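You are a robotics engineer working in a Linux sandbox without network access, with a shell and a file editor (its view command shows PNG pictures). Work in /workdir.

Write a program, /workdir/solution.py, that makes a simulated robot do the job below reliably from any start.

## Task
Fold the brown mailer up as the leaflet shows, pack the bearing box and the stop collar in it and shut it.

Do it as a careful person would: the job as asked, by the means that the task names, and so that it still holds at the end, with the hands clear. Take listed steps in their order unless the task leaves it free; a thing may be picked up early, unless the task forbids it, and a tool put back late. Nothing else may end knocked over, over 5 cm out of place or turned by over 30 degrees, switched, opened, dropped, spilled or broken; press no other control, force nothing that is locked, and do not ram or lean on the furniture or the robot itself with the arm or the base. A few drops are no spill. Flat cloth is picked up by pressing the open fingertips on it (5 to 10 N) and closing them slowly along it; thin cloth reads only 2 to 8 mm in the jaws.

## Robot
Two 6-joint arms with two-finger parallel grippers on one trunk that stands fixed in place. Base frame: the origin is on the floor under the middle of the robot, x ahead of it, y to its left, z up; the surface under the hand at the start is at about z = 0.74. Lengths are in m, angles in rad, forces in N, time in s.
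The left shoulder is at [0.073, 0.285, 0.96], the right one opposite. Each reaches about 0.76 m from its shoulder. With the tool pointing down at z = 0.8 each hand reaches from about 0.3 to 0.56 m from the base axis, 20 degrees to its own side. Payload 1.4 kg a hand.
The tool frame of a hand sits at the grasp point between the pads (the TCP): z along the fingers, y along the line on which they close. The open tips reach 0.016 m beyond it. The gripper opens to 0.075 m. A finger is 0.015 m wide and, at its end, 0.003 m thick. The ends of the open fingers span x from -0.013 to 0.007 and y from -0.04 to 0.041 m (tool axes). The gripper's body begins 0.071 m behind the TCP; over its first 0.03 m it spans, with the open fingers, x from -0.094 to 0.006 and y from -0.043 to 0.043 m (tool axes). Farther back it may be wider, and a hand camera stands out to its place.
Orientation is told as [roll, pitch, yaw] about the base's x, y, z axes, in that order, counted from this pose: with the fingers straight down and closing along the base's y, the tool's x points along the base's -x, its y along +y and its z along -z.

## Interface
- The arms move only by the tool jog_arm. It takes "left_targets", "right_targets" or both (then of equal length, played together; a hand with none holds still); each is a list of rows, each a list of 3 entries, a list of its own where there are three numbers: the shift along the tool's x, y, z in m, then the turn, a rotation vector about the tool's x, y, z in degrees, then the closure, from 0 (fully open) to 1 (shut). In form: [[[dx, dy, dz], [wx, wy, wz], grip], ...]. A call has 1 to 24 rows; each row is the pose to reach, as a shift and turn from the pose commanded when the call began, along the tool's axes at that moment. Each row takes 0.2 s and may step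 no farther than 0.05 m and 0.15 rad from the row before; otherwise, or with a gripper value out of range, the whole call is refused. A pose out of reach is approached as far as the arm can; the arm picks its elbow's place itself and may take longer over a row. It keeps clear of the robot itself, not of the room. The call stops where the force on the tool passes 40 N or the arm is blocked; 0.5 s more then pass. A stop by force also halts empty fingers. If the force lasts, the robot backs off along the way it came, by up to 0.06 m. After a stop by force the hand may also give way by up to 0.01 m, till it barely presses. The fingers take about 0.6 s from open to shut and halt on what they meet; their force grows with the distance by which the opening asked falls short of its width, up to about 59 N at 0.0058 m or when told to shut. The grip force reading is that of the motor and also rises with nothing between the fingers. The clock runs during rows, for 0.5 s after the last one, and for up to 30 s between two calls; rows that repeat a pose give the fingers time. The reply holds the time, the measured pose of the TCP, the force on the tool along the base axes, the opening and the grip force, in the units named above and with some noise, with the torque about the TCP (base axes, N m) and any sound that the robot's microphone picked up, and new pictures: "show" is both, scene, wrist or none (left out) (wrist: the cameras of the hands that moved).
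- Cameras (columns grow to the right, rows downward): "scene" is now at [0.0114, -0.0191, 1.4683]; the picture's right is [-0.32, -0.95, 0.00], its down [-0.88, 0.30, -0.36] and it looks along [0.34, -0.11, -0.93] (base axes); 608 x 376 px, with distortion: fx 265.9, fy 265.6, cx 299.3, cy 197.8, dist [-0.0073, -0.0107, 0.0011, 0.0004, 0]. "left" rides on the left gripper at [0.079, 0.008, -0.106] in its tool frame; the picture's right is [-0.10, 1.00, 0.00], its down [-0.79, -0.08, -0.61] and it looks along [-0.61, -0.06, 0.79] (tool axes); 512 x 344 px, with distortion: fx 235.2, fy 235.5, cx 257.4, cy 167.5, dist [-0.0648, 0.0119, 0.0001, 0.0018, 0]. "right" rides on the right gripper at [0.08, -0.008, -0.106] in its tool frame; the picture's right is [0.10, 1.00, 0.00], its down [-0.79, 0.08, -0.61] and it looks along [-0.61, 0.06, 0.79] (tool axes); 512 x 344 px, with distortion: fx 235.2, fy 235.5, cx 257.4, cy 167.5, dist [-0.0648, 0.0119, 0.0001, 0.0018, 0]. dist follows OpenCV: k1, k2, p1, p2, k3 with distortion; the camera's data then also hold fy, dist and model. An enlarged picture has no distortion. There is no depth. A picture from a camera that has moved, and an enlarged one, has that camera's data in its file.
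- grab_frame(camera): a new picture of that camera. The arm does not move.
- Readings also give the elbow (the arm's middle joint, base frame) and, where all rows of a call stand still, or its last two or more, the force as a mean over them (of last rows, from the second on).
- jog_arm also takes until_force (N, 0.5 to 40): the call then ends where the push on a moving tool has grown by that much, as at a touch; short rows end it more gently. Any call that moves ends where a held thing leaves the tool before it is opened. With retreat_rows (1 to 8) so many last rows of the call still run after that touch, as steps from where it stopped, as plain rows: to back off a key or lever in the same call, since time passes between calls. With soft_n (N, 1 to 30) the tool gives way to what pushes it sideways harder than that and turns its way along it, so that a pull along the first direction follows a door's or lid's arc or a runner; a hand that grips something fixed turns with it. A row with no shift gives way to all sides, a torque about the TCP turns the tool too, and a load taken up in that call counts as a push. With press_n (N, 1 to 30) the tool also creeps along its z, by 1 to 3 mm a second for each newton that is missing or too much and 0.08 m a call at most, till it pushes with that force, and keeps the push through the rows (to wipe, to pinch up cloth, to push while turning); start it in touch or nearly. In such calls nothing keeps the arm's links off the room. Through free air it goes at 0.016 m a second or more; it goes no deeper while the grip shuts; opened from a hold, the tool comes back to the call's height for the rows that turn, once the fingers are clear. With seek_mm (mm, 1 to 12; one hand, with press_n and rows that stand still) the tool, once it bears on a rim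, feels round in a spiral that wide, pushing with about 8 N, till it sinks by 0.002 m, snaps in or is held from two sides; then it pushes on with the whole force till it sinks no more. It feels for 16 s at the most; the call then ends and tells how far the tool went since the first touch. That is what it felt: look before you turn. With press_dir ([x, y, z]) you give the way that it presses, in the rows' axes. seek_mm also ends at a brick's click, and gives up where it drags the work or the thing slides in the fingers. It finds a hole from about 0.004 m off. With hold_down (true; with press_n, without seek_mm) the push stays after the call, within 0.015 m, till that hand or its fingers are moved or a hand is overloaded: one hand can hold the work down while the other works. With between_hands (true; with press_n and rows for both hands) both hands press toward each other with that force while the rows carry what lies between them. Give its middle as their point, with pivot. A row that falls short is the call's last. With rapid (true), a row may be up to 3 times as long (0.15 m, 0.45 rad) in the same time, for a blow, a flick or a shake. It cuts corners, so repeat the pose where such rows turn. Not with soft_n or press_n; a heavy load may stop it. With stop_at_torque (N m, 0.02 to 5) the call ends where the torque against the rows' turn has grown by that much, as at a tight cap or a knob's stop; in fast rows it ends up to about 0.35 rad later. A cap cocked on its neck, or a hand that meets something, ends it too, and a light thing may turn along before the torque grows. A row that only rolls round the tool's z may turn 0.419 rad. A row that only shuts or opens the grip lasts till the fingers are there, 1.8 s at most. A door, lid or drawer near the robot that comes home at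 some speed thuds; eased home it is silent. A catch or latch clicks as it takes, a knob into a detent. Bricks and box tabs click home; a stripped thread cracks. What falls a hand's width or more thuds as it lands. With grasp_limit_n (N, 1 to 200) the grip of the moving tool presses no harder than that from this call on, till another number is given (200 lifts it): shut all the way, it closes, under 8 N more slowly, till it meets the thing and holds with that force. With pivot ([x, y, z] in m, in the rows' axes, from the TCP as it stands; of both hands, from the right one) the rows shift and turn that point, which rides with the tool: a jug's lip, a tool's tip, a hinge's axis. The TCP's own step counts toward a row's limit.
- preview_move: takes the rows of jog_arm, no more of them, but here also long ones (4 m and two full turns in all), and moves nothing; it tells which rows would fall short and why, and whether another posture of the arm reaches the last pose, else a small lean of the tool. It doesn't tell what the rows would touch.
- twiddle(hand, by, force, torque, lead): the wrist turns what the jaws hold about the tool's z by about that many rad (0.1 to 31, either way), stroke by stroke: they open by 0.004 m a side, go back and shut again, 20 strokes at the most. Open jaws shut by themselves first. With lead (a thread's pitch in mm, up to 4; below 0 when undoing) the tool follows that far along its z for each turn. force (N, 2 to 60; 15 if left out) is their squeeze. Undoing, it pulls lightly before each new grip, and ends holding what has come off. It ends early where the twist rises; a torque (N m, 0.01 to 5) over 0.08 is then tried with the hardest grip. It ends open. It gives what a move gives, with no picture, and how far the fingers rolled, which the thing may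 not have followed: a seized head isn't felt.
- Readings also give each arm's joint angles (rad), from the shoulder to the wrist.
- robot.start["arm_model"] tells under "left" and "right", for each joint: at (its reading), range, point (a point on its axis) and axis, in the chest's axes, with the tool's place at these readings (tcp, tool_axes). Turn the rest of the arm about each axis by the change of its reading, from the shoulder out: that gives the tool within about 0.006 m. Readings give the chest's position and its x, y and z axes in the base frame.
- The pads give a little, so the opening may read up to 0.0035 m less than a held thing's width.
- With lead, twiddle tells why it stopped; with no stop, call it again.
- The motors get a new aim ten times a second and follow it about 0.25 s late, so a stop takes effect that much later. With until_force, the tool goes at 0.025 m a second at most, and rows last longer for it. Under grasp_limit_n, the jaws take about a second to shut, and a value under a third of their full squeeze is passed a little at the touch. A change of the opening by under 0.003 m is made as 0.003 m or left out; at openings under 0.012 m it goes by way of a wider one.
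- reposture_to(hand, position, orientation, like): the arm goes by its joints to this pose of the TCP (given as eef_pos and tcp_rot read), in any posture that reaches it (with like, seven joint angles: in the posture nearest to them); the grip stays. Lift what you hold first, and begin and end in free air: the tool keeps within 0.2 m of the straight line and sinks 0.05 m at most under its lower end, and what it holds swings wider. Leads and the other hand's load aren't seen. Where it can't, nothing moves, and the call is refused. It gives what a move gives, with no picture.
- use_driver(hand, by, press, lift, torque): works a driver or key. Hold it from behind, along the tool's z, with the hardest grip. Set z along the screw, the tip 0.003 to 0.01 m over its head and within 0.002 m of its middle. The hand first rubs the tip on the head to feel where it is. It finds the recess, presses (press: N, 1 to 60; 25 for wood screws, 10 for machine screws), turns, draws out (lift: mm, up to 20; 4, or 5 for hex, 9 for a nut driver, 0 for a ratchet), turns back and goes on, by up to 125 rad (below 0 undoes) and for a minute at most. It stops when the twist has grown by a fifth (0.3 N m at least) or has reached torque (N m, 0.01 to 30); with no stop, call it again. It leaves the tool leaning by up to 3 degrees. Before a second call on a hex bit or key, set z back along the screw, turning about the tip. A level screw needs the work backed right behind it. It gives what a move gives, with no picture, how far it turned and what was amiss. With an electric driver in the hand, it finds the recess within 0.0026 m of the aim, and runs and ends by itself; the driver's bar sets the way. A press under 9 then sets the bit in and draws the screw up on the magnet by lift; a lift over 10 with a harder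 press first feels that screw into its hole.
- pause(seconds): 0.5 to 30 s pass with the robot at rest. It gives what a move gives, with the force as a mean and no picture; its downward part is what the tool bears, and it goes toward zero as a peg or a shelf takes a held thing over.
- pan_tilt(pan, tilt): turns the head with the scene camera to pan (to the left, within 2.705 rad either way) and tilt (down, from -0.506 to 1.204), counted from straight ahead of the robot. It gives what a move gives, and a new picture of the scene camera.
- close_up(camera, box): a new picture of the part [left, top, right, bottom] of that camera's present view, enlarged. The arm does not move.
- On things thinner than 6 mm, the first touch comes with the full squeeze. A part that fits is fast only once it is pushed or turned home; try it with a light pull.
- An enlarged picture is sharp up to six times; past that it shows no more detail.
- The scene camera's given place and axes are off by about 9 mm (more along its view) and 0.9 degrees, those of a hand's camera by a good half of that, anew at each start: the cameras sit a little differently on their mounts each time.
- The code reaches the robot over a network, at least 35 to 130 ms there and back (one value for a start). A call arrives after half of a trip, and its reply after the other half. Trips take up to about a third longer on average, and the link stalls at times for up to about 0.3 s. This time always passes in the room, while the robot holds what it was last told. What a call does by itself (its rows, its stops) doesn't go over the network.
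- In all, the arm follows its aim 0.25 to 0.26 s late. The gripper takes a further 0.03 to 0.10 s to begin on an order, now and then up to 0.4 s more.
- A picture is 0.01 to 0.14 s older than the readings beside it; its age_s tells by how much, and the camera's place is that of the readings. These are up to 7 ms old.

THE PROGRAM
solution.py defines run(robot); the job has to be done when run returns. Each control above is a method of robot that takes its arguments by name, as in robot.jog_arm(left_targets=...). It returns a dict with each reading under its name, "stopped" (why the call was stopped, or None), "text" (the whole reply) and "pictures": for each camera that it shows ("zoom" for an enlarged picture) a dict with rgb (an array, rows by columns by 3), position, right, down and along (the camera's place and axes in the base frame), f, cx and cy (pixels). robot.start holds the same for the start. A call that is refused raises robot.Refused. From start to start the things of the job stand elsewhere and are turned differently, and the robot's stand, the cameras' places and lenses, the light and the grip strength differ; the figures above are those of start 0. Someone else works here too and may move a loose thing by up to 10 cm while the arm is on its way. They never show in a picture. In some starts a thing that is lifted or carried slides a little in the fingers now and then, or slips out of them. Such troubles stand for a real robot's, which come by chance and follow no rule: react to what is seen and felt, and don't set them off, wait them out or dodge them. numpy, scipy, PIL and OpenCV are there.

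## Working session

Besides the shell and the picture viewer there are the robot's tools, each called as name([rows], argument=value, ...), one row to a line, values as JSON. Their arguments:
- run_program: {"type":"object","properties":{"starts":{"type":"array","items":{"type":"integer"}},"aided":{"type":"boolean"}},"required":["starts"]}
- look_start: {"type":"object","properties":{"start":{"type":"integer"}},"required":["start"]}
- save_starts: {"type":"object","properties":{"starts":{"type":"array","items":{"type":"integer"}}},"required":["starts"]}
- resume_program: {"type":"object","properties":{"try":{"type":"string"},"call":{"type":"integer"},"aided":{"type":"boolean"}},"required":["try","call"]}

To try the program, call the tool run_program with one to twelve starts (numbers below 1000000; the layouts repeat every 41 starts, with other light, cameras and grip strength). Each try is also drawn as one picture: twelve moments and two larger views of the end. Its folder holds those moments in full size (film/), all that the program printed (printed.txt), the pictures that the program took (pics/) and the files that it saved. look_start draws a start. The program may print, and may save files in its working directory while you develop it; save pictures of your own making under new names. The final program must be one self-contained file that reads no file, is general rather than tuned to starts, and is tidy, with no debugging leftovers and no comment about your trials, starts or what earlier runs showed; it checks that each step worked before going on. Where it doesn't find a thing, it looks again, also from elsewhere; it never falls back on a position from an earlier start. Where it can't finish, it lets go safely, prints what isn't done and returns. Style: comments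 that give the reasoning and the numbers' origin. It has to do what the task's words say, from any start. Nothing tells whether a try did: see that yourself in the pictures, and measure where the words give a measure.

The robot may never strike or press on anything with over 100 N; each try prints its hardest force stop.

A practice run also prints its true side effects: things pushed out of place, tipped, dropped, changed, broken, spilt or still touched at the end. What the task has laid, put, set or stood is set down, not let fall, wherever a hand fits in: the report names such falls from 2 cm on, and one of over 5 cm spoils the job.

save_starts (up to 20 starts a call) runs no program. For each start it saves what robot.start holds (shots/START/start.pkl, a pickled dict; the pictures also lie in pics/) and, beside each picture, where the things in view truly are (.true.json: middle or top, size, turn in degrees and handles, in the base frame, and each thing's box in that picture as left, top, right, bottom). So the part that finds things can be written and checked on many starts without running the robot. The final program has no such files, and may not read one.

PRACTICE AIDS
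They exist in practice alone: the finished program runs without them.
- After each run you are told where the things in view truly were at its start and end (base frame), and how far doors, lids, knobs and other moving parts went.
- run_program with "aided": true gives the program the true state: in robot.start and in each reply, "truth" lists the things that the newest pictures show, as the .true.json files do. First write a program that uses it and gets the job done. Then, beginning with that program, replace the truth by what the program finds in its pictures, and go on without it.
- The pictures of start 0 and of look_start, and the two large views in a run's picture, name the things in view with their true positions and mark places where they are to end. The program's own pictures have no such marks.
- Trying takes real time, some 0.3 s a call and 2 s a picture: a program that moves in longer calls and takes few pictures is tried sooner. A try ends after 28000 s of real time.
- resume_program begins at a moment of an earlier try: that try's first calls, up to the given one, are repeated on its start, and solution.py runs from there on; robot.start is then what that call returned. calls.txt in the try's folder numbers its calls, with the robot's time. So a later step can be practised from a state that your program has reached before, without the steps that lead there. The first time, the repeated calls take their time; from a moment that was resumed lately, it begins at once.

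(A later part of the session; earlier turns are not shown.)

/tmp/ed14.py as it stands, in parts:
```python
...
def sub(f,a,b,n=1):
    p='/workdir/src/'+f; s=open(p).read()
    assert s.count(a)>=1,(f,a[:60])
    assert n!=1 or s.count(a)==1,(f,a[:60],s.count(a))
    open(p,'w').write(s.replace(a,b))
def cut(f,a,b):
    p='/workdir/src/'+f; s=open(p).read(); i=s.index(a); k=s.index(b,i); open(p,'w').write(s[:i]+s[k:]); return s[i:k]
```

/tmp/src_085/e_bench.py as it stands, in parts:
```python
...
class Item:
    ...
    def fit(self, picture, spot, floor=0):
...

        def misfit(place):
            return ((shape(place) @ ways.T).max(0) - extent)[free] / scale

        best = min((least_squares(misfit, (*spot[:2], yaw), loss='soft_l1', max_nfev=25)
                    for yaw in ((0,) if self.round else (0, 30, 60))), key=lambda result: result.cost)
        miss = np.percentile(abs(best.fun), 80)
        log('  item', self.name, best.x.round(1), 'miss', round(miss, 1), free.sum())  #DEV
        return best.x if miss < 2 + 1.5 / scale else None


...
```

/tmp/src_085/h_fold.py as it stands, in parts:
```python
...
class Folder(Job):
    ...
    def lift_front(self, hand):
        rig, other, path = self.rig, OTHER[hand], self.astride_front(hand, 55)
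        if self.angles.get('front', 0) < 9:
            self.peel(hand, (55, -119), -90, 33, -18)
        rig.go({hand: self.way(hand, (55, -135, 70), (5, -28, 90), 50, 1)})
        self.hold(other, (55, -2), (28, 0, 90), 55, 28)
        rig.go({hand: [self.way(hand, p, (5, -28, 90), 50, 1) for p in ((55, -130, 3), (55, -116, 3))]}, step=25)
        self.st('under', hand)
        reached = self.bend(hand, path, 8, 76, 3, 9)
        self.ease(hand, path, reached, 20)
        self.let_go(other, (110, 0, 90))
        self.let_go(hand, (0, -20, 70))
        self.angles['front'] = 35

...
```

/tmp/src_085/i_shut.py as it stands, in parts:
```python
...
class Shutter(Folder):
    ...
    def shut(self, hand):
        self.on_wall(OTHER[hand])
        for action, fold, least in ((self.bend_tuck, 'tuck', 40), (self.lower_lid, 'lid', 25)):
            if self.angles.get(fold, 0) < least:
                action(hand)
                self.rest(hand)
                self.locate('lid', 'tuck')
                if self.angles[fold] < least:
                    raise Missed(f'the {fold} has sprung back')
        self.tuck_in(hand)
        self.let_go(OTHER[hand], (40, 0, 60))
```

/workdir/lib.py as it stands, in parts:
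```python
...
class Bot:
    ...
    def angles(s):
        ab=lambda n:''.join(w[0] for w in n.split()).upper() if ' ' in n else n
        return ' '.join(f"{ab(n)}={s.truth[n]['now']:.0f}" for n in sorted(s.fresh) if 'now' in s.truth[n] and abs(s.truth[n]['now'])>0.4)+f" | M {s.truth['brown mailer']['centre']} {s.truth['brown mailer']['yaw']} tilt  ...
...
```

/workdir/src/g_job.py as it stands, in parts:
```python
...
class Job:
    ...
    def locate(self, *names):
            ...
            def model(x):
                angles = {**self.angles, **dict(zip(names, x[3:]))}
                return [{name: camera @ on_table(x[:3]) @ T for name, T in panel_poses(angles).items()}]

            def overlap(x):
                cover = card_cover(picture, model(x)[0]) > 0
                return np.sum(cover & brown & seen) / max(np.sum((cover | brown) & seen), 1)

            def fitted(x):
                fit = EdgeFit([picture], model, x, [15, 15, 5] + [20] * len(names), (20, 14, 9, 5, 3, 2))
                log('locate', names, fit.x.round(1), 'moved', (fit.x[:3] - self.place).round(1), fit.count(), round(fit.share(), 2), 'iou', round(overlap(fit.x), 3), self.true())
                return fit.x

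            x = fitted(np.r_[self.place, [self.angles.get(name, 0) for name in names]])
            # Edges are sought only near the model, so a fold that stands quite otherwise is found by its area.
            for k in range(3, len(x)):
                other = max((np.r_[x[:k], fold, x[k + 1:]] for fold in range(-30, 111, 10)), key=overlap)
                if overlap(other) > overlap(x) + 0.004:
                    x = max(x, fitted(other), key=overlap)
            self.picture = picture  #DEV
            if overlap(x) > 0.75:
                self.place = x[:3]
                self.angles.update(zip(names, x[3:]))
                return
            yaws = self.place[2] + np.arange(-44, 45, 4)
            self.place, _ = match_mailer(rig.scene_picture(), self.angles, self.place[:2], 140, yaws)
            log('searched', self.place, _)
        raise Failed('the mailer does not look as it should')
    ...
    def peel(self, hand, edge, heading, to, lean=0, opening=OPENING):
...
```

View /workdir/v/m.png

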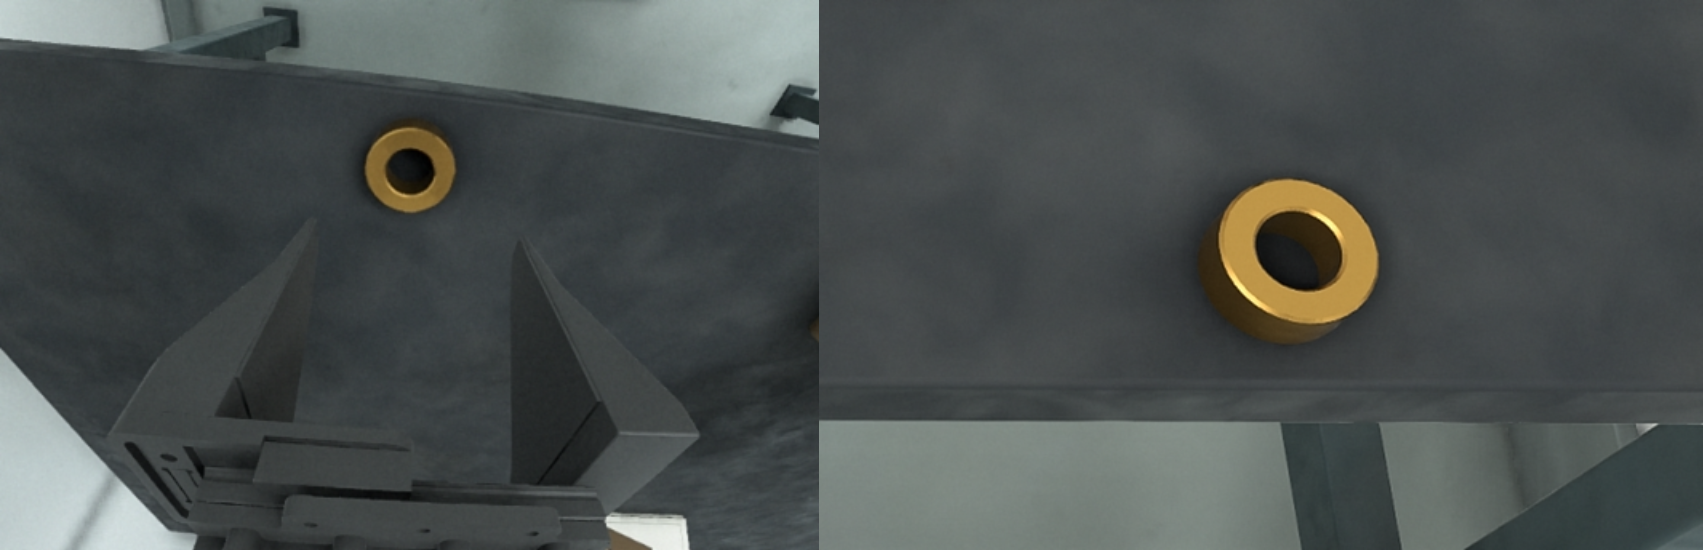

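```bash
cd /workdir; cat src/f_rig.py src/dev.py
```

```text
from e_bench import *  #DEV
import pickle  #DEV


# ---------------------------------------------------------------- moving and looking

# Moves are written in a frame that lies on the bench, mostly the mailer's. AHEAD is the
# frame of a mailer that squarely faces the robot: x to the robot's right, y away from it.
AHEAD = -90.0
UPRIGHT = turn(2, -AHEAD) @ TOOL_DOWN      # fingers down, closing along x, camera toward -y


def attitude(lean_x, lean_y, roll):
    """An upright hand, rolled about the vertical and then leant over toward +x and +y."""
    return rot((-lean_y, lean_x, 0)) @ turn(2, roll) @ UPRIGHT


def attitude_of(R):
    back = -R[:, 2]
    lean = back[:2] * np.degrees(np.arccos(np.clip(back[2], -1, 1))) / (np.linalg.norm(back[:2]) + 1e-9)
    camera = rot((-lean[1], lean[0], 0)).T @ R[:, 0]
    return vec(*lean, np.degrees(np.arctan2(camera[0], -camera[1])))


class Way:
    """A waypoint in the base frame, kept as numbers that may be interpolated.

    point is where the tip of one finger's pad (finger = 1 or -1, along the tool's y) or the
    middle between both tips (0) is to be, and force is what it is to exert there."""

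    def __init__(self, numbers):
        self.numbers = numbers
        self.point, self.force = numbers[0:3], numbers[3:6]
        self.width, self.offset = numbers[9], vec(0, numbers[10], TIP)
        R = turn(2, AHEAD) @ attitude(*numbers[6:9])
        self.pose = pose(R, self.point - R @ self.offset)

    @staticmethod
    def at(place, point, lean, width=0, finger=0, force=(0, 0, 0)):
        """From a point, lean (x, y, roll) and force given in the frame at place."""
        frame, extra = on_table(place), wrap(place[2] - AHEAD)
        lean = turn(2, extra) @ vec(*lean) + extra * UP
        return Way(np.r_[apply(frame, point), frame[:3, :3] @ force, lean, width, finger * width / 2])

    @staticmethod
    def of(T, width, side=0, force=(0, 0, 0)):
        """From a pose of the tool in the base frame, with the point side mm along the tool's y."""
        return Way(np.r_[apply(T, (0, side, TIP)), force, attitude_of(turn(2, -AHEAD) @ T[:3, :3]), width, side])

    def turned(self, by):
        """Turned about its point by a rotation vector in the base frame."""
        numbers = self.numbers.copy()
        numbers[6:9] = attitude_of(turn(2, -AHEAD) @ rot(by) @ self.pose[:3, :3])
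        return Way(numbers)

    def raised(self, height):
        return self.but(self.point + height * UP)

    def toward(self, other, share):
        return Way(self.numbers + share * (other.numbers - self.numbers))

    def but(self, point=None, force=None, width=None):
        numbers = self.numbers.copy()
        for part, value in ((slice(0, 3), point), (slice(3, 6), force)):
            if value is not None:
                numbers[part] = value
        if width is not None:
            numbers[9:] = width, numbers[10] * width / max(self.width, 1e-6)
        return Way(numbers)


class Rig:
    """The robot, with moves through true waypoints and pictures with true poses."""

    def __init__(self, robot):
        self.robot, self.reply = robot, robot.start
        self.arms = {hand: Arm(hand) for hand in SIDE}
        self.calibration = Calibration(self.arms)
        self.commanded, self.way = {}, {}
        self.gripping, self.unsure, self.resting = set(), set(), set()
        self.overview = self.bench = None
        self.clicks, self.gains = 0, {}
        self.calls, self.truth = 0, {}  #DEV
        for hand in SIDE:
            self.take_pose(hand)

    def call(self, name, **arguments):
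        self.calls += 1  #DEV
        try:
            reply = getattr(self.robot, name)(**arguments)
        except self.robot.Refused as refusal:
            for hand in SIDE:
                self.take_pose(hand)
                self.unsure.add(hand)
            raise Missed(f'{name} was refused: {refusal}') from refusal
        if 'left_joint angles' in reply:
            self.reply = reply
        self.clicks += sum(line.count('click') for line in reply['text'].splitlines() if line.startswith('heard'))
        self.note(name, reply)  #DEV
        return reply

    def joints(self, hand):
        return self.arms[hand].joints(self.reply)

    def width(self, hand):
        return 1000 * self.reply[hand + '_grip_width']

    def load(self, hand):
        """Force on the tool along the base axes."""
        return np.array(self.reply.get(hand + '_mean force', self.reply[hand + '_contact_force']), float)

    def tool(self, hand):
        return self.arms[hand].true_pose(self.joints(hand), load=self.load(hand), at=self.way[hand].offset)

    def here(self, hand, force=(0, 0, 0), side=None):
        """A waypoint where the hand has truly come to rest: its force is then the only one."""
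        way = self.way[hand]
        return Way.of(self.tool(hand), way.width, way.offset[1] if side is None else side, force)

    def point(self, hand):
        """Where the point of the present waypoint has truly got to."""
        return apply(self.tool(hand), self.way[hand].offset)

    def take_pose(self, hand):
        """Goes on from where the arm stands, as the robot does after a stop."""
        T, old = self.arms[hand].true_pose(self.joints(hand)), self.way.get(hand)
        self.commanded[hand] = self.arms[hand].chain(self.joints(hand))[0]
        self.way[hand] = Way.of(T, old.width, old.offset[1]) if old else Way.of(T, self.width(hand))

    def aim(self, hand, way):
        return self.arms[hand].aim(way.pose, way.point, way.force)

    def go(self, paths, step=45, settle=0, **options):
        """Plays {hand: waypoints} together, step mm in each row of 0.2 s."""
        paths = {hand: path if isinstance(path, list) else [path] for hand, path in paths.items()}
        rows, now = [], {hand: self.way[hand] for hand in paths}
        for i in range(max(map(len, paths.values()))):
            goal = {hand: path[min(i, len(path) - 1)] for hand, path in paths.items()}
            count = 1
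            for hand in paths:
                before = self.aim(hand, now[hand]) if rows else self.commanded[hand]
                change = as_nudge(inverse(before) @ self.aim(hand, goal[hand]))
                # 8 degrees keep a row within the 0.15 rad that it may turn
                count = max(count, np.linalg.norm(change[:3]) / step, np.linalg.norm(change[3:]) / 8)
                if goal[hand].force.any():      # the jaws act sooner than the arm, so in touch they go slowly
                    count = max(count, abs(goal[hand].width - now[hand].width) / 4)
            count = int(np.ceil(count - 0.01))
            rows += [{hand: now[hand].toward(goal[hand], (k + 1) / count) for hand in paths} for k in range(count)]
            now = goal
        self.play(rows + rows[-1:] * settle, **options)

    def play(self, rows, **options):
        """Sends rows of waypoints, split where one would step too far, 24 to a call."""
        hands, steps = list(rows[0]), []
        self.resting -= set(hands)
        before = {hand: self.commanded[hand] for hand in hands}
        for row in rows:
            change = {hand: as_nudge(inverse(before[hand]) @ self.aim(hand, row[hand])) for hand in hands}
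            count = int(max(max(np.linalg.norm(c[:3]) / 49, np.linalg.norm(c[3:]) / 8.5) for c in change.values())) + 1
            steps += [(row, {hand: before[hand] @ nudge(change[hand] * (k + 1) / count) for hand in hands})
                      for k in range(count)]
            before = steps[-1][1]
        self.check(rows)  #DEV
        for first in range(0, len(steps), 24):
            chunk, targets = steps[first:first + 24], {}
            for hand in hands:
                shifts = [as_nudge(inverse(self.commanded[hand]) @ poses[hand]) for _, poses in chunk]
                targets[hand + '_targets'] = [
                    [(shift[:3] / 1000).tolist(), shift[3:].tolist(),
                     1.0 if hand in self.gripping else float(np.clip(1 - row[hand].width / OPENING, 0, 1))]
                    for shift, (row, _) in zip(shifts, chunk)]
                self.way[hand], self.commanded[hand] = chunk[-1][0][hand], chunk[-1][1][hand]
            reply = self.call('jog_arm', **targets, **options)
            short = [hand for hand in hands if f'{hand} hand out of reach' in reply['text']]
            if reply['stopped'] or short:
                for hand in SIDE if reply['stopped'] else short:
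                    self.take_pose(hand)
                    self.unsure.add(hand)
                raise Missed(reply['stopped'] or 'a pose was out of reach')

    def confirm(self, hand):
        """An arm settles for a moment after a stop, so its aim is known anew only by an absolute move."""
        T = self.commanded[hand]
        try:
            self.call('reposture_to', hand=hand, position=(T[:3, 3] / 1000).tolist(),
                      orientation=Rotation.from_matrix(T[:3, :3] @ TOOL_DOWN).as_euler('xyz').tolist(),
                      like=list(self.reply[hand + '_joint angles']))
            self.unsure.discard(hand)
        except Missed:
            pass

    def gap(self, points):
        """How far points stay from the robot's body and from the leaflet."""
        return np.minimum(box_gap(points, BODY), self.bench.leaflet_gap(points))

    def room(self, hand, poses, width=OPENING):
        """Clearance of the hand in each pose from shelf, leaflet and joint limits (3 mm to the degree)."""
        arm = self.arms[hand]
        points = np.concatenate([apply(poses, hand_points(width)), arm.wrist_motor(poses)], -2)
        return np.minimum(self.gap(points).min(-1), 3 * arm.margin(poses))

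    def room_along(self, hand, ways):
        return self.room(hand, np.array([way.pose for way in ways])).min()

    def picture(self, data, hand=None):
        """A picture with its true pose and the robot's own parts marked."""
        camera = hand or 'scene'
        if camera not in self.gains:    # taken from its first view, which is a whole one
            self.gains[camera] = white_balance(data['rgb'])
        picture = Picture(data, self.gains[camera])
        picture.arm = self.arms.get(hand)
        if hand:
            picture.joints = self.joints(hand)
            picture.mount = inverse(picture.arm.chain(picture.joints)[0]) @ picture.told
        picture.pose = self.calibration.camera(picture)
        solids = [SHELF]
        for name, arm in self.arms.items():
            solids += arm.solids(self.joints(name), self.width(name))
        picture.hide(solids, 6 if hand else int(picture.focal[0] / 130))
        self.pictures = getattr(self, 'pictures', [])[-3:] + [picture]  #DEV
        return picture

    def hand_picture(self, hand):
        return self.picture(self.call('grab_frame', camera=hand)['pictures'][hand], hand)

    def scene_picture(self):
        """The head looks straight ahead and as far down as it can, and is never moved again."""
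        self.overview = self.picture(self.call('pan_tilt', pan=0.0, tilt=1.2)['pictures']['scene'])
        return self.overview

    def close_up(self, points):
        """An enlarged part of the scene camera's view that holds these points."""
        pixels = self.overview.project(points)
        middle, half = (pixels.max(0) + pixels.min(0)) / 2, (pixels.max(0) - pixels.min(0)) / 2 + 6
        size = vec(*self.overview.size[::-1]) - 1
        half = np.minimum(max(half / size) * size, size / 2)
        middle = np.clip(middle, half, size - half)
        box = [int(round(v)) for v in (*(middle - half), *(middle + half))]
        return self.picture(self.call('close_up', camera='scene', box=box)['pictures']['zoom'])
    #DEV<
    def note(self, name, reply):
        for t in reply.get('truth') or []: self.truth[t['name'].replace('brown mailer ','')]=t
        self.fresh=[t['name'].replace('brown mailer ','') for t in reply.get('truth') or []]
        if reply.get('stopped'): log('STOP',self.calls,reply['stopped'])
        for line in reply['text'].splitlines():
            if line and not line.startswith(('t:','left_','right_','chest','head','truth','{','[')) and not any(k in line for k in('stops so far','stopped in row','picture','joints allow','taken','cx and cy')) and len(line)<400: log('  >',self.calls,line)
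    def check(self, rows):
        for hand in rows[0]:
            m=min(self.arms[hand].margin(r[hand].pose) for r in rows)
            if m<2: log('REACH',self.calls+1,hand,round(m,1),*[self.arms[hand].solve(r[hand].pose)[0].round() for r in rows if self.arms[hand].margin(r[hand].pose)==m][:1])
        for hand in rows[0]:
            if (k:=abs(self.arms[hand].asked/MOST_GIVE).max())>1: log('CAP',self.calls+1,hand,round(k,2),self.arms[hand].asked.round(1))
        import sys; sys.path.insert(0,'/workdir'); from plan import handpts,cKDTree
        worst={}
        for r in rows:
            W={**self.way,**r}; P={h:apply(W[h].pose,handpts(int(round(W[h].width/5)*5))) for h in SIDE}
            d={'hands':cKDTree(P['left'][::2]).query(P['right'][::2],distance_upper_bound=40)[0].min()-8}
            for h in r:
                far=np.linalg.norm(P[h]-apply(W[h].pose,TIP*UP),axis=1)>55
                d['table '+h]=P[h][far,2].min()-TABLE+5; d['body '+h]=box_gap(P[h],BODY).min()+8
            for k,v in d.items(): worst[k]=min(worst.get(k,99),v)
        bad={k:round(v) for k,v in worst.items() if v<14}
        if bad: log('NEAR',self.calls+1,bad)
    #DEV>


class Rehearsal(Rig):
    """Stands in for the rig and only notes where a step would take the hands."""

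    def __init__(self, rig):
        self.way, self.noted = dict(rig.way), {hand: [] for hand in SIDE}
        self.gripping, self.clicks = set(), 0

    def go(self, paths, **_):
        for hand, path in paths.items():
            self.noted[hand] += path if isinstance(path, list) else [path]
            self.way[hand] = self.noted[hand][-1]

    def play(self, rows, **_):
        for row in rows:
            self.go(row)

    def tool(self, hand):
        return self.way[hand].pose

    def width(self, hand):
        return self.way[hand].width

    def load(self, hand):
        return -self.way[hand].force
import numpy as np
np.set_printoptions(precision=2,suppress=True,linewidth=200,legacy='1.25')
_f=None; ECHO=False
def log(*a):
    global _f
    if ECHO: print(*a); return
    if _f is None: _f=open('log.txt','a')
    print(*a,file=_f,flush=True)
import faulthandler
def watchdog(seconds):
    """kills a development run that hangs"""
    faulthandler.dump_traceback_later(seconds,exit=True)
watchdog(4000)
```

```bash
cd /workdir; cat src/j_move.py; grep -n 'locate' runs/087_start8/log.txt | sed -n 1,14p | tr -s ' ' | cut -c1-220; grep SAVED runs/087_start8/log.txt | head; ls runs/087_start8/pics | grep zoom.png | tr '\n' ' '
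```

```text
from i_shut import *  #DEV


# ---------------------------------------------------------------- placing the mailer

def find_grips():
    """Spots where a fingertip catches the blank's edge: (x, y, inward, leeway, panel that must lie flat)."""
    half = [(146, -63, 135, 50, 'front'), (146, 63, 225, 50, 'back'), (83, 231, 216, 50, 'back'),
            (227, 0, 180, 15, None)]
    grips = half + [(-x, y, 180 - inward, leeway, panel) for x, y, inward, leeway, panel in half]
    grips.append((0, -114, 90, 40, 'front'))

    def faces(a, b):
        return abs(wrap(angle(b[1] - a[1], b[0] - a[0]) - a[2])) < a[3]
    # Two tips hold the blank if each lies where the other pushes; 230 mm leave room for both hands.
    return [(a, b) for a in grips for b in grips if faces(a, b) and faces(b, a) and np.hypot(a[0] - b[0], a[1] - b[1]) > 230]


GRIPS = find_grips()
MIDDLE = vec(0, 65, 0)      # of the flat blank's area
LOW = 34                    # what stays higher than this passes well over the goods


def upright(hand, point):
    """A shut hand at a point of the bench, leaning just a little for reach or off the shelf."""
    away = point[:2] - (60, 300 * SIDE[hand])
    lean = np.interp(np.linalg.norm(away), (400, 500), (0, -12)) * unit(away)
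    lean[0] += np.interp(point[0], (200, 260), (12, 0))
    return Way(np.r_[point, 0, 0, 0, -lean[1], lean[0], -60 * SIDE[hand] + 0.4 * angle(away[1], away[0]), 0, 0])


def remoteness(places, goal):
    """How far the blank has yet to go, in mm; a degree moves the fingertips by about 2.5 mm."""
    shift = apply(on_table(places), MIDDLE) - apply(on_table(goal), MIDDLE)
    return np.linalg.norm(shift, axis=-1) + 2.5 * abs(wrap(places[..., 2] - goal[2]))


def low_card(place, angles):
    return [ring for ring in footprint(place, angles) if ring[:, 2].min() < TABLE + LOW]


def thinned(things, keys):
    """One of the things for each rounded key."""
    return things[np.unique(np.round(keys), axis=0, return_index=True)[1]]


def push_room(arm, pushes):
    """Clearance of the commands for firm pushes, which lie up to 150 mm beyond the hand.

    They too must keep to the joints' limits and off the robot's body, though with less to spare."""
    aims = arm.aim(pushes[..., :4], pushes[..., :3, 4], pushes[..., :3, 5])
    corners = apply(aims, np.vstack(hand_solids(OPENING)[8:]))
    return np.minimum(box_gap(corners, BODY).min(-1) + 16, 3 * arm.solve(aims)[1] + 12)


class Script:
    """What a step takes up round the mailer: hand poses, card, and spots that need bench under them."""

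    def __init__(self, job, step, angles):
        double, frame = copy(job), inverse(on_table(job.place))
        double.rig, double.angles = Rehearsal(job.rig), dict(angles)
        double.rest = double.locate = lambda *_: None
        getattr(double, step[0])(*step[1:])
        self.step, self.angles, self.poses, self.pushes = step, double.angles, {}, {}
        for hand, ways in double.rig.noted.items():
            if ways:
                # Each way as columns that a pose can carry: the tool's pose, then point and force.
                table = frame @ np.array([np.column_stack([way.pose, (*way.point, 1), (*way.force, 0)]) for way in ways])
                keys = np.hstack([table[:, :3, 3] / 8, 12 * table[:, :3, 0], 12 * table[:, :3, 2], table[:, :3, 5] / 3])
                firm = np.linalg.norm(table[:, :3, 5], axis=1) > 15
                self.poses[hand] = thinned(table[..., :4], keys[:, :9])
                if firm.any():
                    self.pushes[hand] = thinned(table[firm], keys[firm] / 2)
        tips = apply(frame, [way.point for ways in double.rig.noted.values() for way in ways])
        self.feet = np.vstack([tips[tips[:, 2] < 8], RINGS['base']])
        self.card, self.before = apply(frame, np.vstack(footprint(job.place, angles))), angles
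        hands = apply(np.vstack(list(self.poses.values())), hand_points(OPENING)).reshape(-1, 3)
        hands = hands[np.hypot(hands[:, 0] / 2, hands[:, 1]) > 90]      # the rest is far from shelf and leaflet
        self.hands = thinned(hands, hands / 14)

    def room(self, rig, places, floor=-25):
        """Least clearance in mm with the mailer at each place. Places below floor are spared further tests."""
        if len(places) > 1000:
            return np.concatenate([self.room(rig, part, floor) for part in np.array_split(places, len(places) // 500)])
        tests = [lambda F, hand=hand: 3 * rig.arms[hand].margin(F[:, None] @ self.poses[hand]) for hand in self.poses]
        tests += [lambda F: rig.bench.margin(apply(F, self.feet)), lambda F: rig.bench.leaflet_gap(apply(F, self.card)),
                  lambda F: rig.gap(apply(F, self.hands))]
        tests += [lambda F, hand=hand: rig.gap(rig.arms[hand].wrist_motor(F[:, None] @ self.poses[hand])).min(-1)
                  for hand in self.poses]
        tests += [lambda F, hand=hand: push_room(rig.arms[hand], F[:, None] @ self.pushes[hand]) for hand in self.pushes]
        frames, room = on_table(places), np.full(len(places), np.inf)
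        if self.step[0] == 'lift_front':    # the wrists lie side by side, and meet if the mailer is turned by 16 degrees
            room = 6 * (15 - abs(wrap(places[:, 2] - AHEAD)))
        for test in tests:
            left = room > floor
            if left.any():
                room[left] = np.minimum(room[left], test(frames[left]).min(-1))
        return room

    def low_parts(self, place):
        """Outlines of all that comes near enough to the bench to brush one of the goods."""
        outlines, hand = low_card(place, self.before), np.vstack([hand_points(OPENING), *hand_solids(OPENING)[:8]])
        for points in apply(on_table(place) @ np.vstack(list(self.poses.values())), hand):
            low = points[points[:, 2] < TABLE + LOW, :2]
            if len(low):
                outlines.append(cv2.convexHull(low.astype(np.float32))[:, 0])
        return outlines


# Places worth trying. Near yaw -90 the steps that need both arms far out leave little leeway.
PLACES = block(range(290, 471, 10), range(-120, 121, 15), (-125, -115, -106, *range(-100, -79, 2), -74, -65, -55))
ROOMY = 22      # mm of clearance to plan with: slides end up to 5 mm off, and the mailer creeps


class Mover(Shutter):
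    """Slides the mailer about: no one place on the bench lets the arms reach every fold."""

    def map_reach(self):
        """Notes where on the bench each hand can set an upright fingertip down."""
        self.spots = Grid((100, -700), (720, 720), 20)
        points = np.column_stack([self.spots.points, np.full(len(self.spots.points), TABLE)])
        self.reach = {}
        for hand in SIDE:
            ways = [upright(hand, point) for point in points]
            room = np.minimum(*(self.rig.room(hand, np.array([way.raised(z).pose for way in ways]), 0) for z in (0, 60)))
            self.reach[hand] = np.minimum(room, self.rig.bench.margin(points)).reshape(self.spots.shape)

    def choose_place(self, scripts, near):
        """The place that serves the most of the coming steps: (place, its clearance, how many it serves)."""
        # The side flaps' ends must stay in reach there, or the mailer could not be slid on from it.
        ends = [self.spots.lookup(self.reach[hand], apply(on_table(PLACES), (-227 * s, 0, 0))) for hand, s in SIDE.items()]
        places = PLACES[np.minimum(*ends) >= min(20, np.minimum(*ends).max())]
        least, count = np.full(len(places), np.inf), 0
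        for script in scripts:
            room = np.minimum(least, script.room(self.rig, places, -25 if count == 0 else 0))
            good = room >= (min(ROOMY, room.max()) if count == 0 else min(ROOMY, least.max()))
            if not good.any():
                break
            places, least, count = places[good], room[good], count + 1
        best = np.argmax(np.minimum(least, 30) - 0.03 * remoteness(places, near))
        return places[best], least[best], count

    def plan_stroke(self, place, angles, goal, obstacles=()):
        """The slide that brings the mailer closest to goal: (places on the way, a grip for each hand)."""
        bench, start, end = self.rig.bench, apply(on_table(place), MIDDLE), apply(on_table(goal), MIDDLE)
        changes = np.array([(*(far * (end - start) + aside)[:2], share * wrap(goal[2] - place[2]))
                            for far in (1, 0.5, 0) for share in (1, 0.75, 0.5, 0.35, 0.2, 0.1, 0)
                            for aside in block((0, -25, 25, -60, 60), (0, -50, 50), (0,))])
        paths = vec(*start[:2], place[2]) + changes[:, None] * np.linspace(0, 1, 10)[:, None]
        paths[..., :2] = apply(on_table(paths), -MIDDLE)[..., :2]
        frames = on_table(paths)
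        card = apply(frames, apply(inverse(on_table(place)), np.vstack(footprint(place, angles))))
        gap = bench.leaflet_gap(card).min(-1)
        for obstacle in obstacles:
            gap = np.minimum(gap, np.linalg.norm(card[..., :2] - obstacle[:2], axis=-1).min(-1) - 40)
        support = bench.margin(apply(frames, MIDDLE))
        fine = ((gap >= np.minimum(gap[:, :1] - 2, 10)) & (support >= np.minimum(support[:, :1] - 4, 70))).all(1)
        best = (remoteness(place, goal), None)
        for grips in GRIPS:
            if all(abs(angles.get(grip[4], 0)) < 12 for grip in grips):
                left, right = (apply(frames, (*grip[:2], 0)) for grip in grips)
                room = np.minimum(self.spots.lookup(self.reach['left'], left), self.spots.lookup(self.reach['right'], right))
                room = np.minimum(room, left[..., 1] - right[..., 1] - 30).min(1)      # the arms must not cross
                cost = np.where(fine & (room > 10), remoteness(paths[:, -1], goal) - 0.05 * np.minimum(room, 40), np.inf)
                if cost.min() < best[0] - 4 * (best[1] is None):
                    best = (cost.min(), (paths[cost.argmin()], dict(zip(SIDE, grips))))
        return best[1]

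    def plan_strokes(self, place, angles, goal):
        """All slides from place to goal, as far as any can be found."""
        strokes = []
        while len(strokes) < 8 and remoteness(place, goal) > 10 and (stroke := self.plan_stroke(place, angles, goal)):
            strokes.append(stroke)
            place = stroke[0][-1]
        return strokes

    def slide(self, path, grips):
        """Two fingertips squeeze the blank between them with 3 N and take it along the path."""
        rig, frames = self.rig, on_table(path)

        def tips(k, back, z, squeeze=0, down=0, drag=None):
            ways = {}
            for hand, (x, y, inward, _, _) in grips.items():
                spot, across = vec(x, y, 0), vec(*grips[OTHER[hand]][:2], 0) - (x, y, 0)
                force = squeeze * frames[k, :3, :3] @ unit(across) - down * UP + (drag[hand] if drag else 0)
                point = apply(frames[k], spot - back * vec(cos(inward), sin(inward), 0) + z * UP)
                ways[hand] = upright(hand, point).but(force=force)
            return ways

        def go(*rows, **options):
            rig.go({hand: [row[hand] for row in rows] for hand in SIDE}, **options)
        go(tips(0, 14, 110 if self.angles else 60), tips(0, 14, 10))
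        go(tips(0, 14, -1, 0, 2), tips(0, 0, -1, 4, 2), step=7, settle=1)
        self.st('in')
        # Joints and fingertips lose 1 to 3 N to friction: the least is added at once, the rest as the tips lag.
        tracks = {hand: apply(frames @ inverse(frames[0]), rig.point(hand)) * (1, 1, 0) for hand in SIDE}
        drags = [{hand: 1.2 * unit(track[k] - track[k - 1] + 1e-6) for hand, track in tracks.items()} for k in range(len(path))]
        go(*(tips(k, 0, -1, 3, 2, drags[k]) for k in range(1, len(path))), step=12, settle=1)
        drag = drags[-1]
        for _ in range(5):
            lag = {hand: track[-1] - rig.point(hand) * (1, 1, 0) for hand, track in tracks.items()}
            line = unit(tracks['left'][-1] - tracks['right'][-1])
            slack = line * ((lag['left'] - lag['right']) @ line) / 2       # mere squeeze
            lag = {hand: lag[hand] - s * slack for hand, s in SIDE.items()}
            log('  lag', *(v[:2].round() for v in lag.values()))
            if max(map(np.linalg.norm, lag.values())) < 3:
                break
            drag = {hand: drag[hand] + 0.17 * lag[hand] for hand in SIDE}
            go(tips(-1, 0, -1, 3, 2, drag), step=6, settle=1)
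        self.place = path[-1]
        self.st('slid')
        go(tips(-1, 0, 0), tips(-1, 10, 8), tips(-1, 14, 110 if self.angles else 60), step=20)

    def drag(self, goal):
        """Takes the tray to goal by its front wall."""
        rig, hand = self.rig, 'right' if self.place[1] + goal[1] < 60 else 'left'

        def astride():
            return self.way(hand, (30, -WALL_Y, 42), (12, -3, 90), 40)
        rig.go({hand: astride().raised(60)})
        rig.go({hand: astride()}, step=15)
        rig.gripping.add(hand)
        rig.go({hand: astride()}, settle=4, grasp_limit_n=25)
        self.st('front wall', hand)
        pull = unit(np.r_[goal[:2] - self.place[:2], 0] + 1e-6)
        self.place = np.array(goal, float)
        rig.go({hand: astride().but(force=0.6 * pull)}, step=10, settle=2)
        self.st('dragged', hand)
        rig.gripping.discard(hand)
        rig.go({hand: rig.here(hand)}, settle=3, grasp_limit_n=200)
        self.let_go(hand, (10, 0, 70))
21:locate () [ 382.1 -193.6 -69.1] moved [-0. -0.1 0. ] 239 0.95 iou 0.968 | M[380, -196, 741] -69.0
50:locate () [ 382.1 -193.6 -69.1] moved [ 0. 0. -0.] 238 0.95 iou 0.966 | M[380, -196, 741] -69.0
57:locate () [ 374. -122.8 -103.1] moved [ 4. -2.8 -3.1] 235 0.94 iou 0.975 | M[372, -125, 742] -103.0
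78:locate ('back',) [ 370.8 -123.1 -102.8 50. ] moved [-3.2 -0.3 0.4] 221 0.88 iou 0.914 | lid=1 RLW=21 M[369, -125, 741] -103.0
88:locate () [ 447.6 -74.3 -100.1] moved [-2.4 0.7 -0.1] 179 0.71 iou 0.888 | RLW=21 M[446, -77, 742] -100.0
98:locate ('front', 'back') [ 445.3 -74.3 -100.4 6.1 37.7] moved [-2.3 0. -0.3] 242 0.95 iou 0.892 | FW=6 RLW=21 M[444, -76, 741] -101.0
108:locate () [459.6 -72.7 -98. ] moved [-0.4 2.3 2. ] 235 0.92 iou 0.894 | FW=5 RLW=21 M[458, -75, 741] -98.0
127:locate ('front', 'back') [456.8 -73.1 -98.2 38.1 37.7] moved [-2.8 -0.4 -0.2] 232 0.92 iou 0.895 | FW=39 RLW=21 M[455, -75, 741] -98.0
137:locate () [433.1 -78.4 -97.4] moved [ 3.1 -3.4 0.6] 237 0.94 iou 0.905 | FW=39 RLW=21 M[432, -80, 741] -98.0
164:locate ('back', 'lid', 'front') [410.4 -82. -94.9 93.5 -24.2 64.4] moved [-22.7 -3.6 2.5] 114 0.37 iou 0.627 | RBE=-45 RFE=-1 RLW=16 TF=-1 M[409, -84, 742] -95.0
165:locate ('back', 'lid', 'front') [410.4 -81.9 -94.9 -1.3 -27.7 64.5] moved [-22.7 -3.5 2.5] 130 0.42 iou 0.705 | RBE=-45 RFE=-1 RLW=16 TF=-1 M[409, -84, 742] -95.0
166:locate ('back', 'lid', 'front') [410.4 -81.9 -94.9 -5. 112.5 64.9] moved [-22.7 -3.6 2.5] 122 0.43 iou 0.723 | RBE=-45 RFE=-1 RLW=16 TF=-1 M[409, -84, 742] -95.0
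167:locate ('back', 'lid', 'front') [410.4 -81.9 -94.9 -5. 112.5 34.6] moved [-22.7 -3.5 2.5] 167 0.71 iou 0.825 | RBE=-45 RFE=-1 RLW=16 TF=-1 M[409, -84, 742] -95.0
175:locate () [414.6 -73.3 -97.4] moved [-15.4 1.7 2.6] 19 0.08 iou 0.663 | LBE=-42 LLW=1 RBE=-45 RFE=-1 RLW=21 M[376, -73, 741] -86.0
SAVED 62 before lift_back 123s
SAVED 100 before lift_front 201s
SAVED 123 before lift_front 248s
SAVED 159 before fold_back 318s
003_zoom.png 034_zoom.png 035_zoom.png 036_zoom.png 067_zoom.png 078_zoom.png 111_zoom.png 124_zoom.png 138_zoom.png 151_zoom.png 179_zoom.png 191_zoom.png 231_zoom.png 239_zoom.png 241_zoom.png 253_zoom.png 255_zoom.png 266_zoom.png 268_zoom.png 270_zoom.png 
```

```bash
cd /workdir; cat > /tmp/e1.py <<'E'
exec(open('/tmp/ed14.py').read())
cut('g_job.py',"            x = fitted(np.r_[self.place, [self.angles.get(name, 0) for name in names]])\n","            self.picture = picture  #DEV")
sub('g_job.py',"            self.picture = picture  #DEV",'''            # Edges are sought only near the model. If the mailer has moved, the first fit may lead the folds astray.
            expected = [self.angles.get(name, 0) for name in names]
            x = fitted(np.r_[self.place, expected])
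            if np.linalg.norm(x[:2] - self.place[:2]) > 8:
                x = max(x, fitted(np.r_[x[:3], expected]), key=overlap)
            # A fold that stands quite otherwise is found by its area, the one that explains the most first.
            doubtful = set(range(3, len(x)))
            for _ in names:
                others = [(np.r_[x[:k], fold, x[k + 1:]], k) for k in doubtful for fold in range(-30, 111, 10)]
                other, k = max(others, key=lambda other: overlap(other[0]))
                if overlap(other) < overlap(x) + 0.004:
                    break
                x = max(x, fitted(other), key=overlap)
                doubtful.remove(k)
            self.picture = picture  #DEV''')
sub('e_bench.py',"        return best.x if miss < 2 + 1.5 / scale else None","        return best.x if miss < 4 + 1.5 / scale else None      # a side in deep shade may be lost against the bench")
sub('h_fold.py',"self.peel(hand, (55, -119), -90, 33, -18)","self.peel(hand, (55, -122), -90, 33, -18)")
sub('i_shut.py',"(self.bend_tuck, 'tuck', 40)","(self.bend_tuck, 'tuck', 25)")
E
python /tmp/e1.py; cat runs/087_start8/pics/231_zoom.json | head -c 700; sed -n 1,60p src/d_vision.py
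```

```text
{"position": [0.0145, -0.0, 1.4682], "right": [-0.001, -1.0, 0.0], "down": [-0.9323, 0.0009, -0.3616], "along": [0.3616, -0.0004, -0.9323], "f": 719.0, "cx": 238.1, "cy": 381.7, "age_s": 0.027}from c_mailer import *  #DEV


# ---------------------------------------------------------------- pictures

BROWN = 0.08        # half the card's warmth


def white_balance(rgb):
    """Gains that take out a camera's colour cast. The foot of each view shows the grey robot."""
    foot = rgb[int(0.75 * len(rgb)):].reshape(-1, 3).astype(np.float32) + 1
    foot = foot[foot.max(1) < 245]
    return 1 / np.median(foot / foot.mean(1, keepdims=True), 0)


class Picture:
    """A picture with its lens, the pose that the robot tells for it, and what the robot hides."""

    def __init__(self, data, gains):
        self.rgb = data['rgb'].astype(np.float32) * gains
        self.size = self.rgb.shape[:2]
        self.focal = vec(data['f'], data.get('fy') or data['f'])
        self.centre = vec(data['cx'], data['cy'])
        self.lens = np.array(data['dist'] if data.get('dist') is not None else np.zeros(5), float)
        axes = Rotation.from_matrix(np.column_stack([data['right'], data['down'], data['along']]))
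        self.told = pose(axes.as_matrix(), 1000 * np.asarray(data['position']))
        self.pose = self.told
        self.hidden = np.zeros(self.size, np.uint8)
        # Red less blue tells card from bench, robot and leaflet, and mixes linearly at an edge.
        self.brown = cv2.GaussianBlur(self.rgb[..., 0] - self.rgb[..., 2], (0, 0), 0.6)

    def pixels(self, points):
        """Projects points given in the camera's axes; those far out of view stay just outside."""
        xy = points[:, :2] / np.maximum(points[:, 2:], 5)
        xy /= np.maximum(np.linalg.norm(xy, axis=1, keepdims=True) / 1.8, 1)
        (x, y), (k1, k2, p1, p2, k3) = xy.T, self.lens
        r = x * x + y * y
        skew = np.column_stack([2 * p1 * x * y + p2 * (r + 2 * x * x), p1 * (r + 2 * y * y) + 2 * p2 * x * y])
        return self.centre + self.focal * (xy * (1 + k1 * r + k2 * r * r + k3 * r ** 3)[:, None] + skew)

    def project(self, points):
        return self.pixels(apply(inverse(self.pose), points))

    def lookup(self, image, pixels, outside):
        i = np.round(pixels).astype(int)
        inside = (i >= 3).all(1) & (i[:, 0] < self.size[1] - 3) & (i[:, 1] < self.size[0] - 3)
        return np.where(inside, image[np.clip(i[:, 1], 0, self.size[0] - 1),
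                                      np.clip(i[:, 0], 0, self.size[1] - 1)], outside)

    def hide(self, solids, margin):
        """Marks where these solids stand in the picture, with a margin in pixels."""
        mask = np.zeros(self.size, np.uint8)
        for solid in solids:
            points = apply(inverse(self.pose), solid)
            if points[:, 2].min() > 15:
                cv2.fillConvexPoly(mask, cv2.convexHull(self.pixels(points).astype(np.int32)), 1)
        self.hidden |= cv2.dilate(mask, np.ones((2 * margin + 1, 2 * margin + 1), np.uint8))

    def from_above(self, grid, height):
        """Colours at the grid's cells on a level plane, and which of them are in sight."""
```

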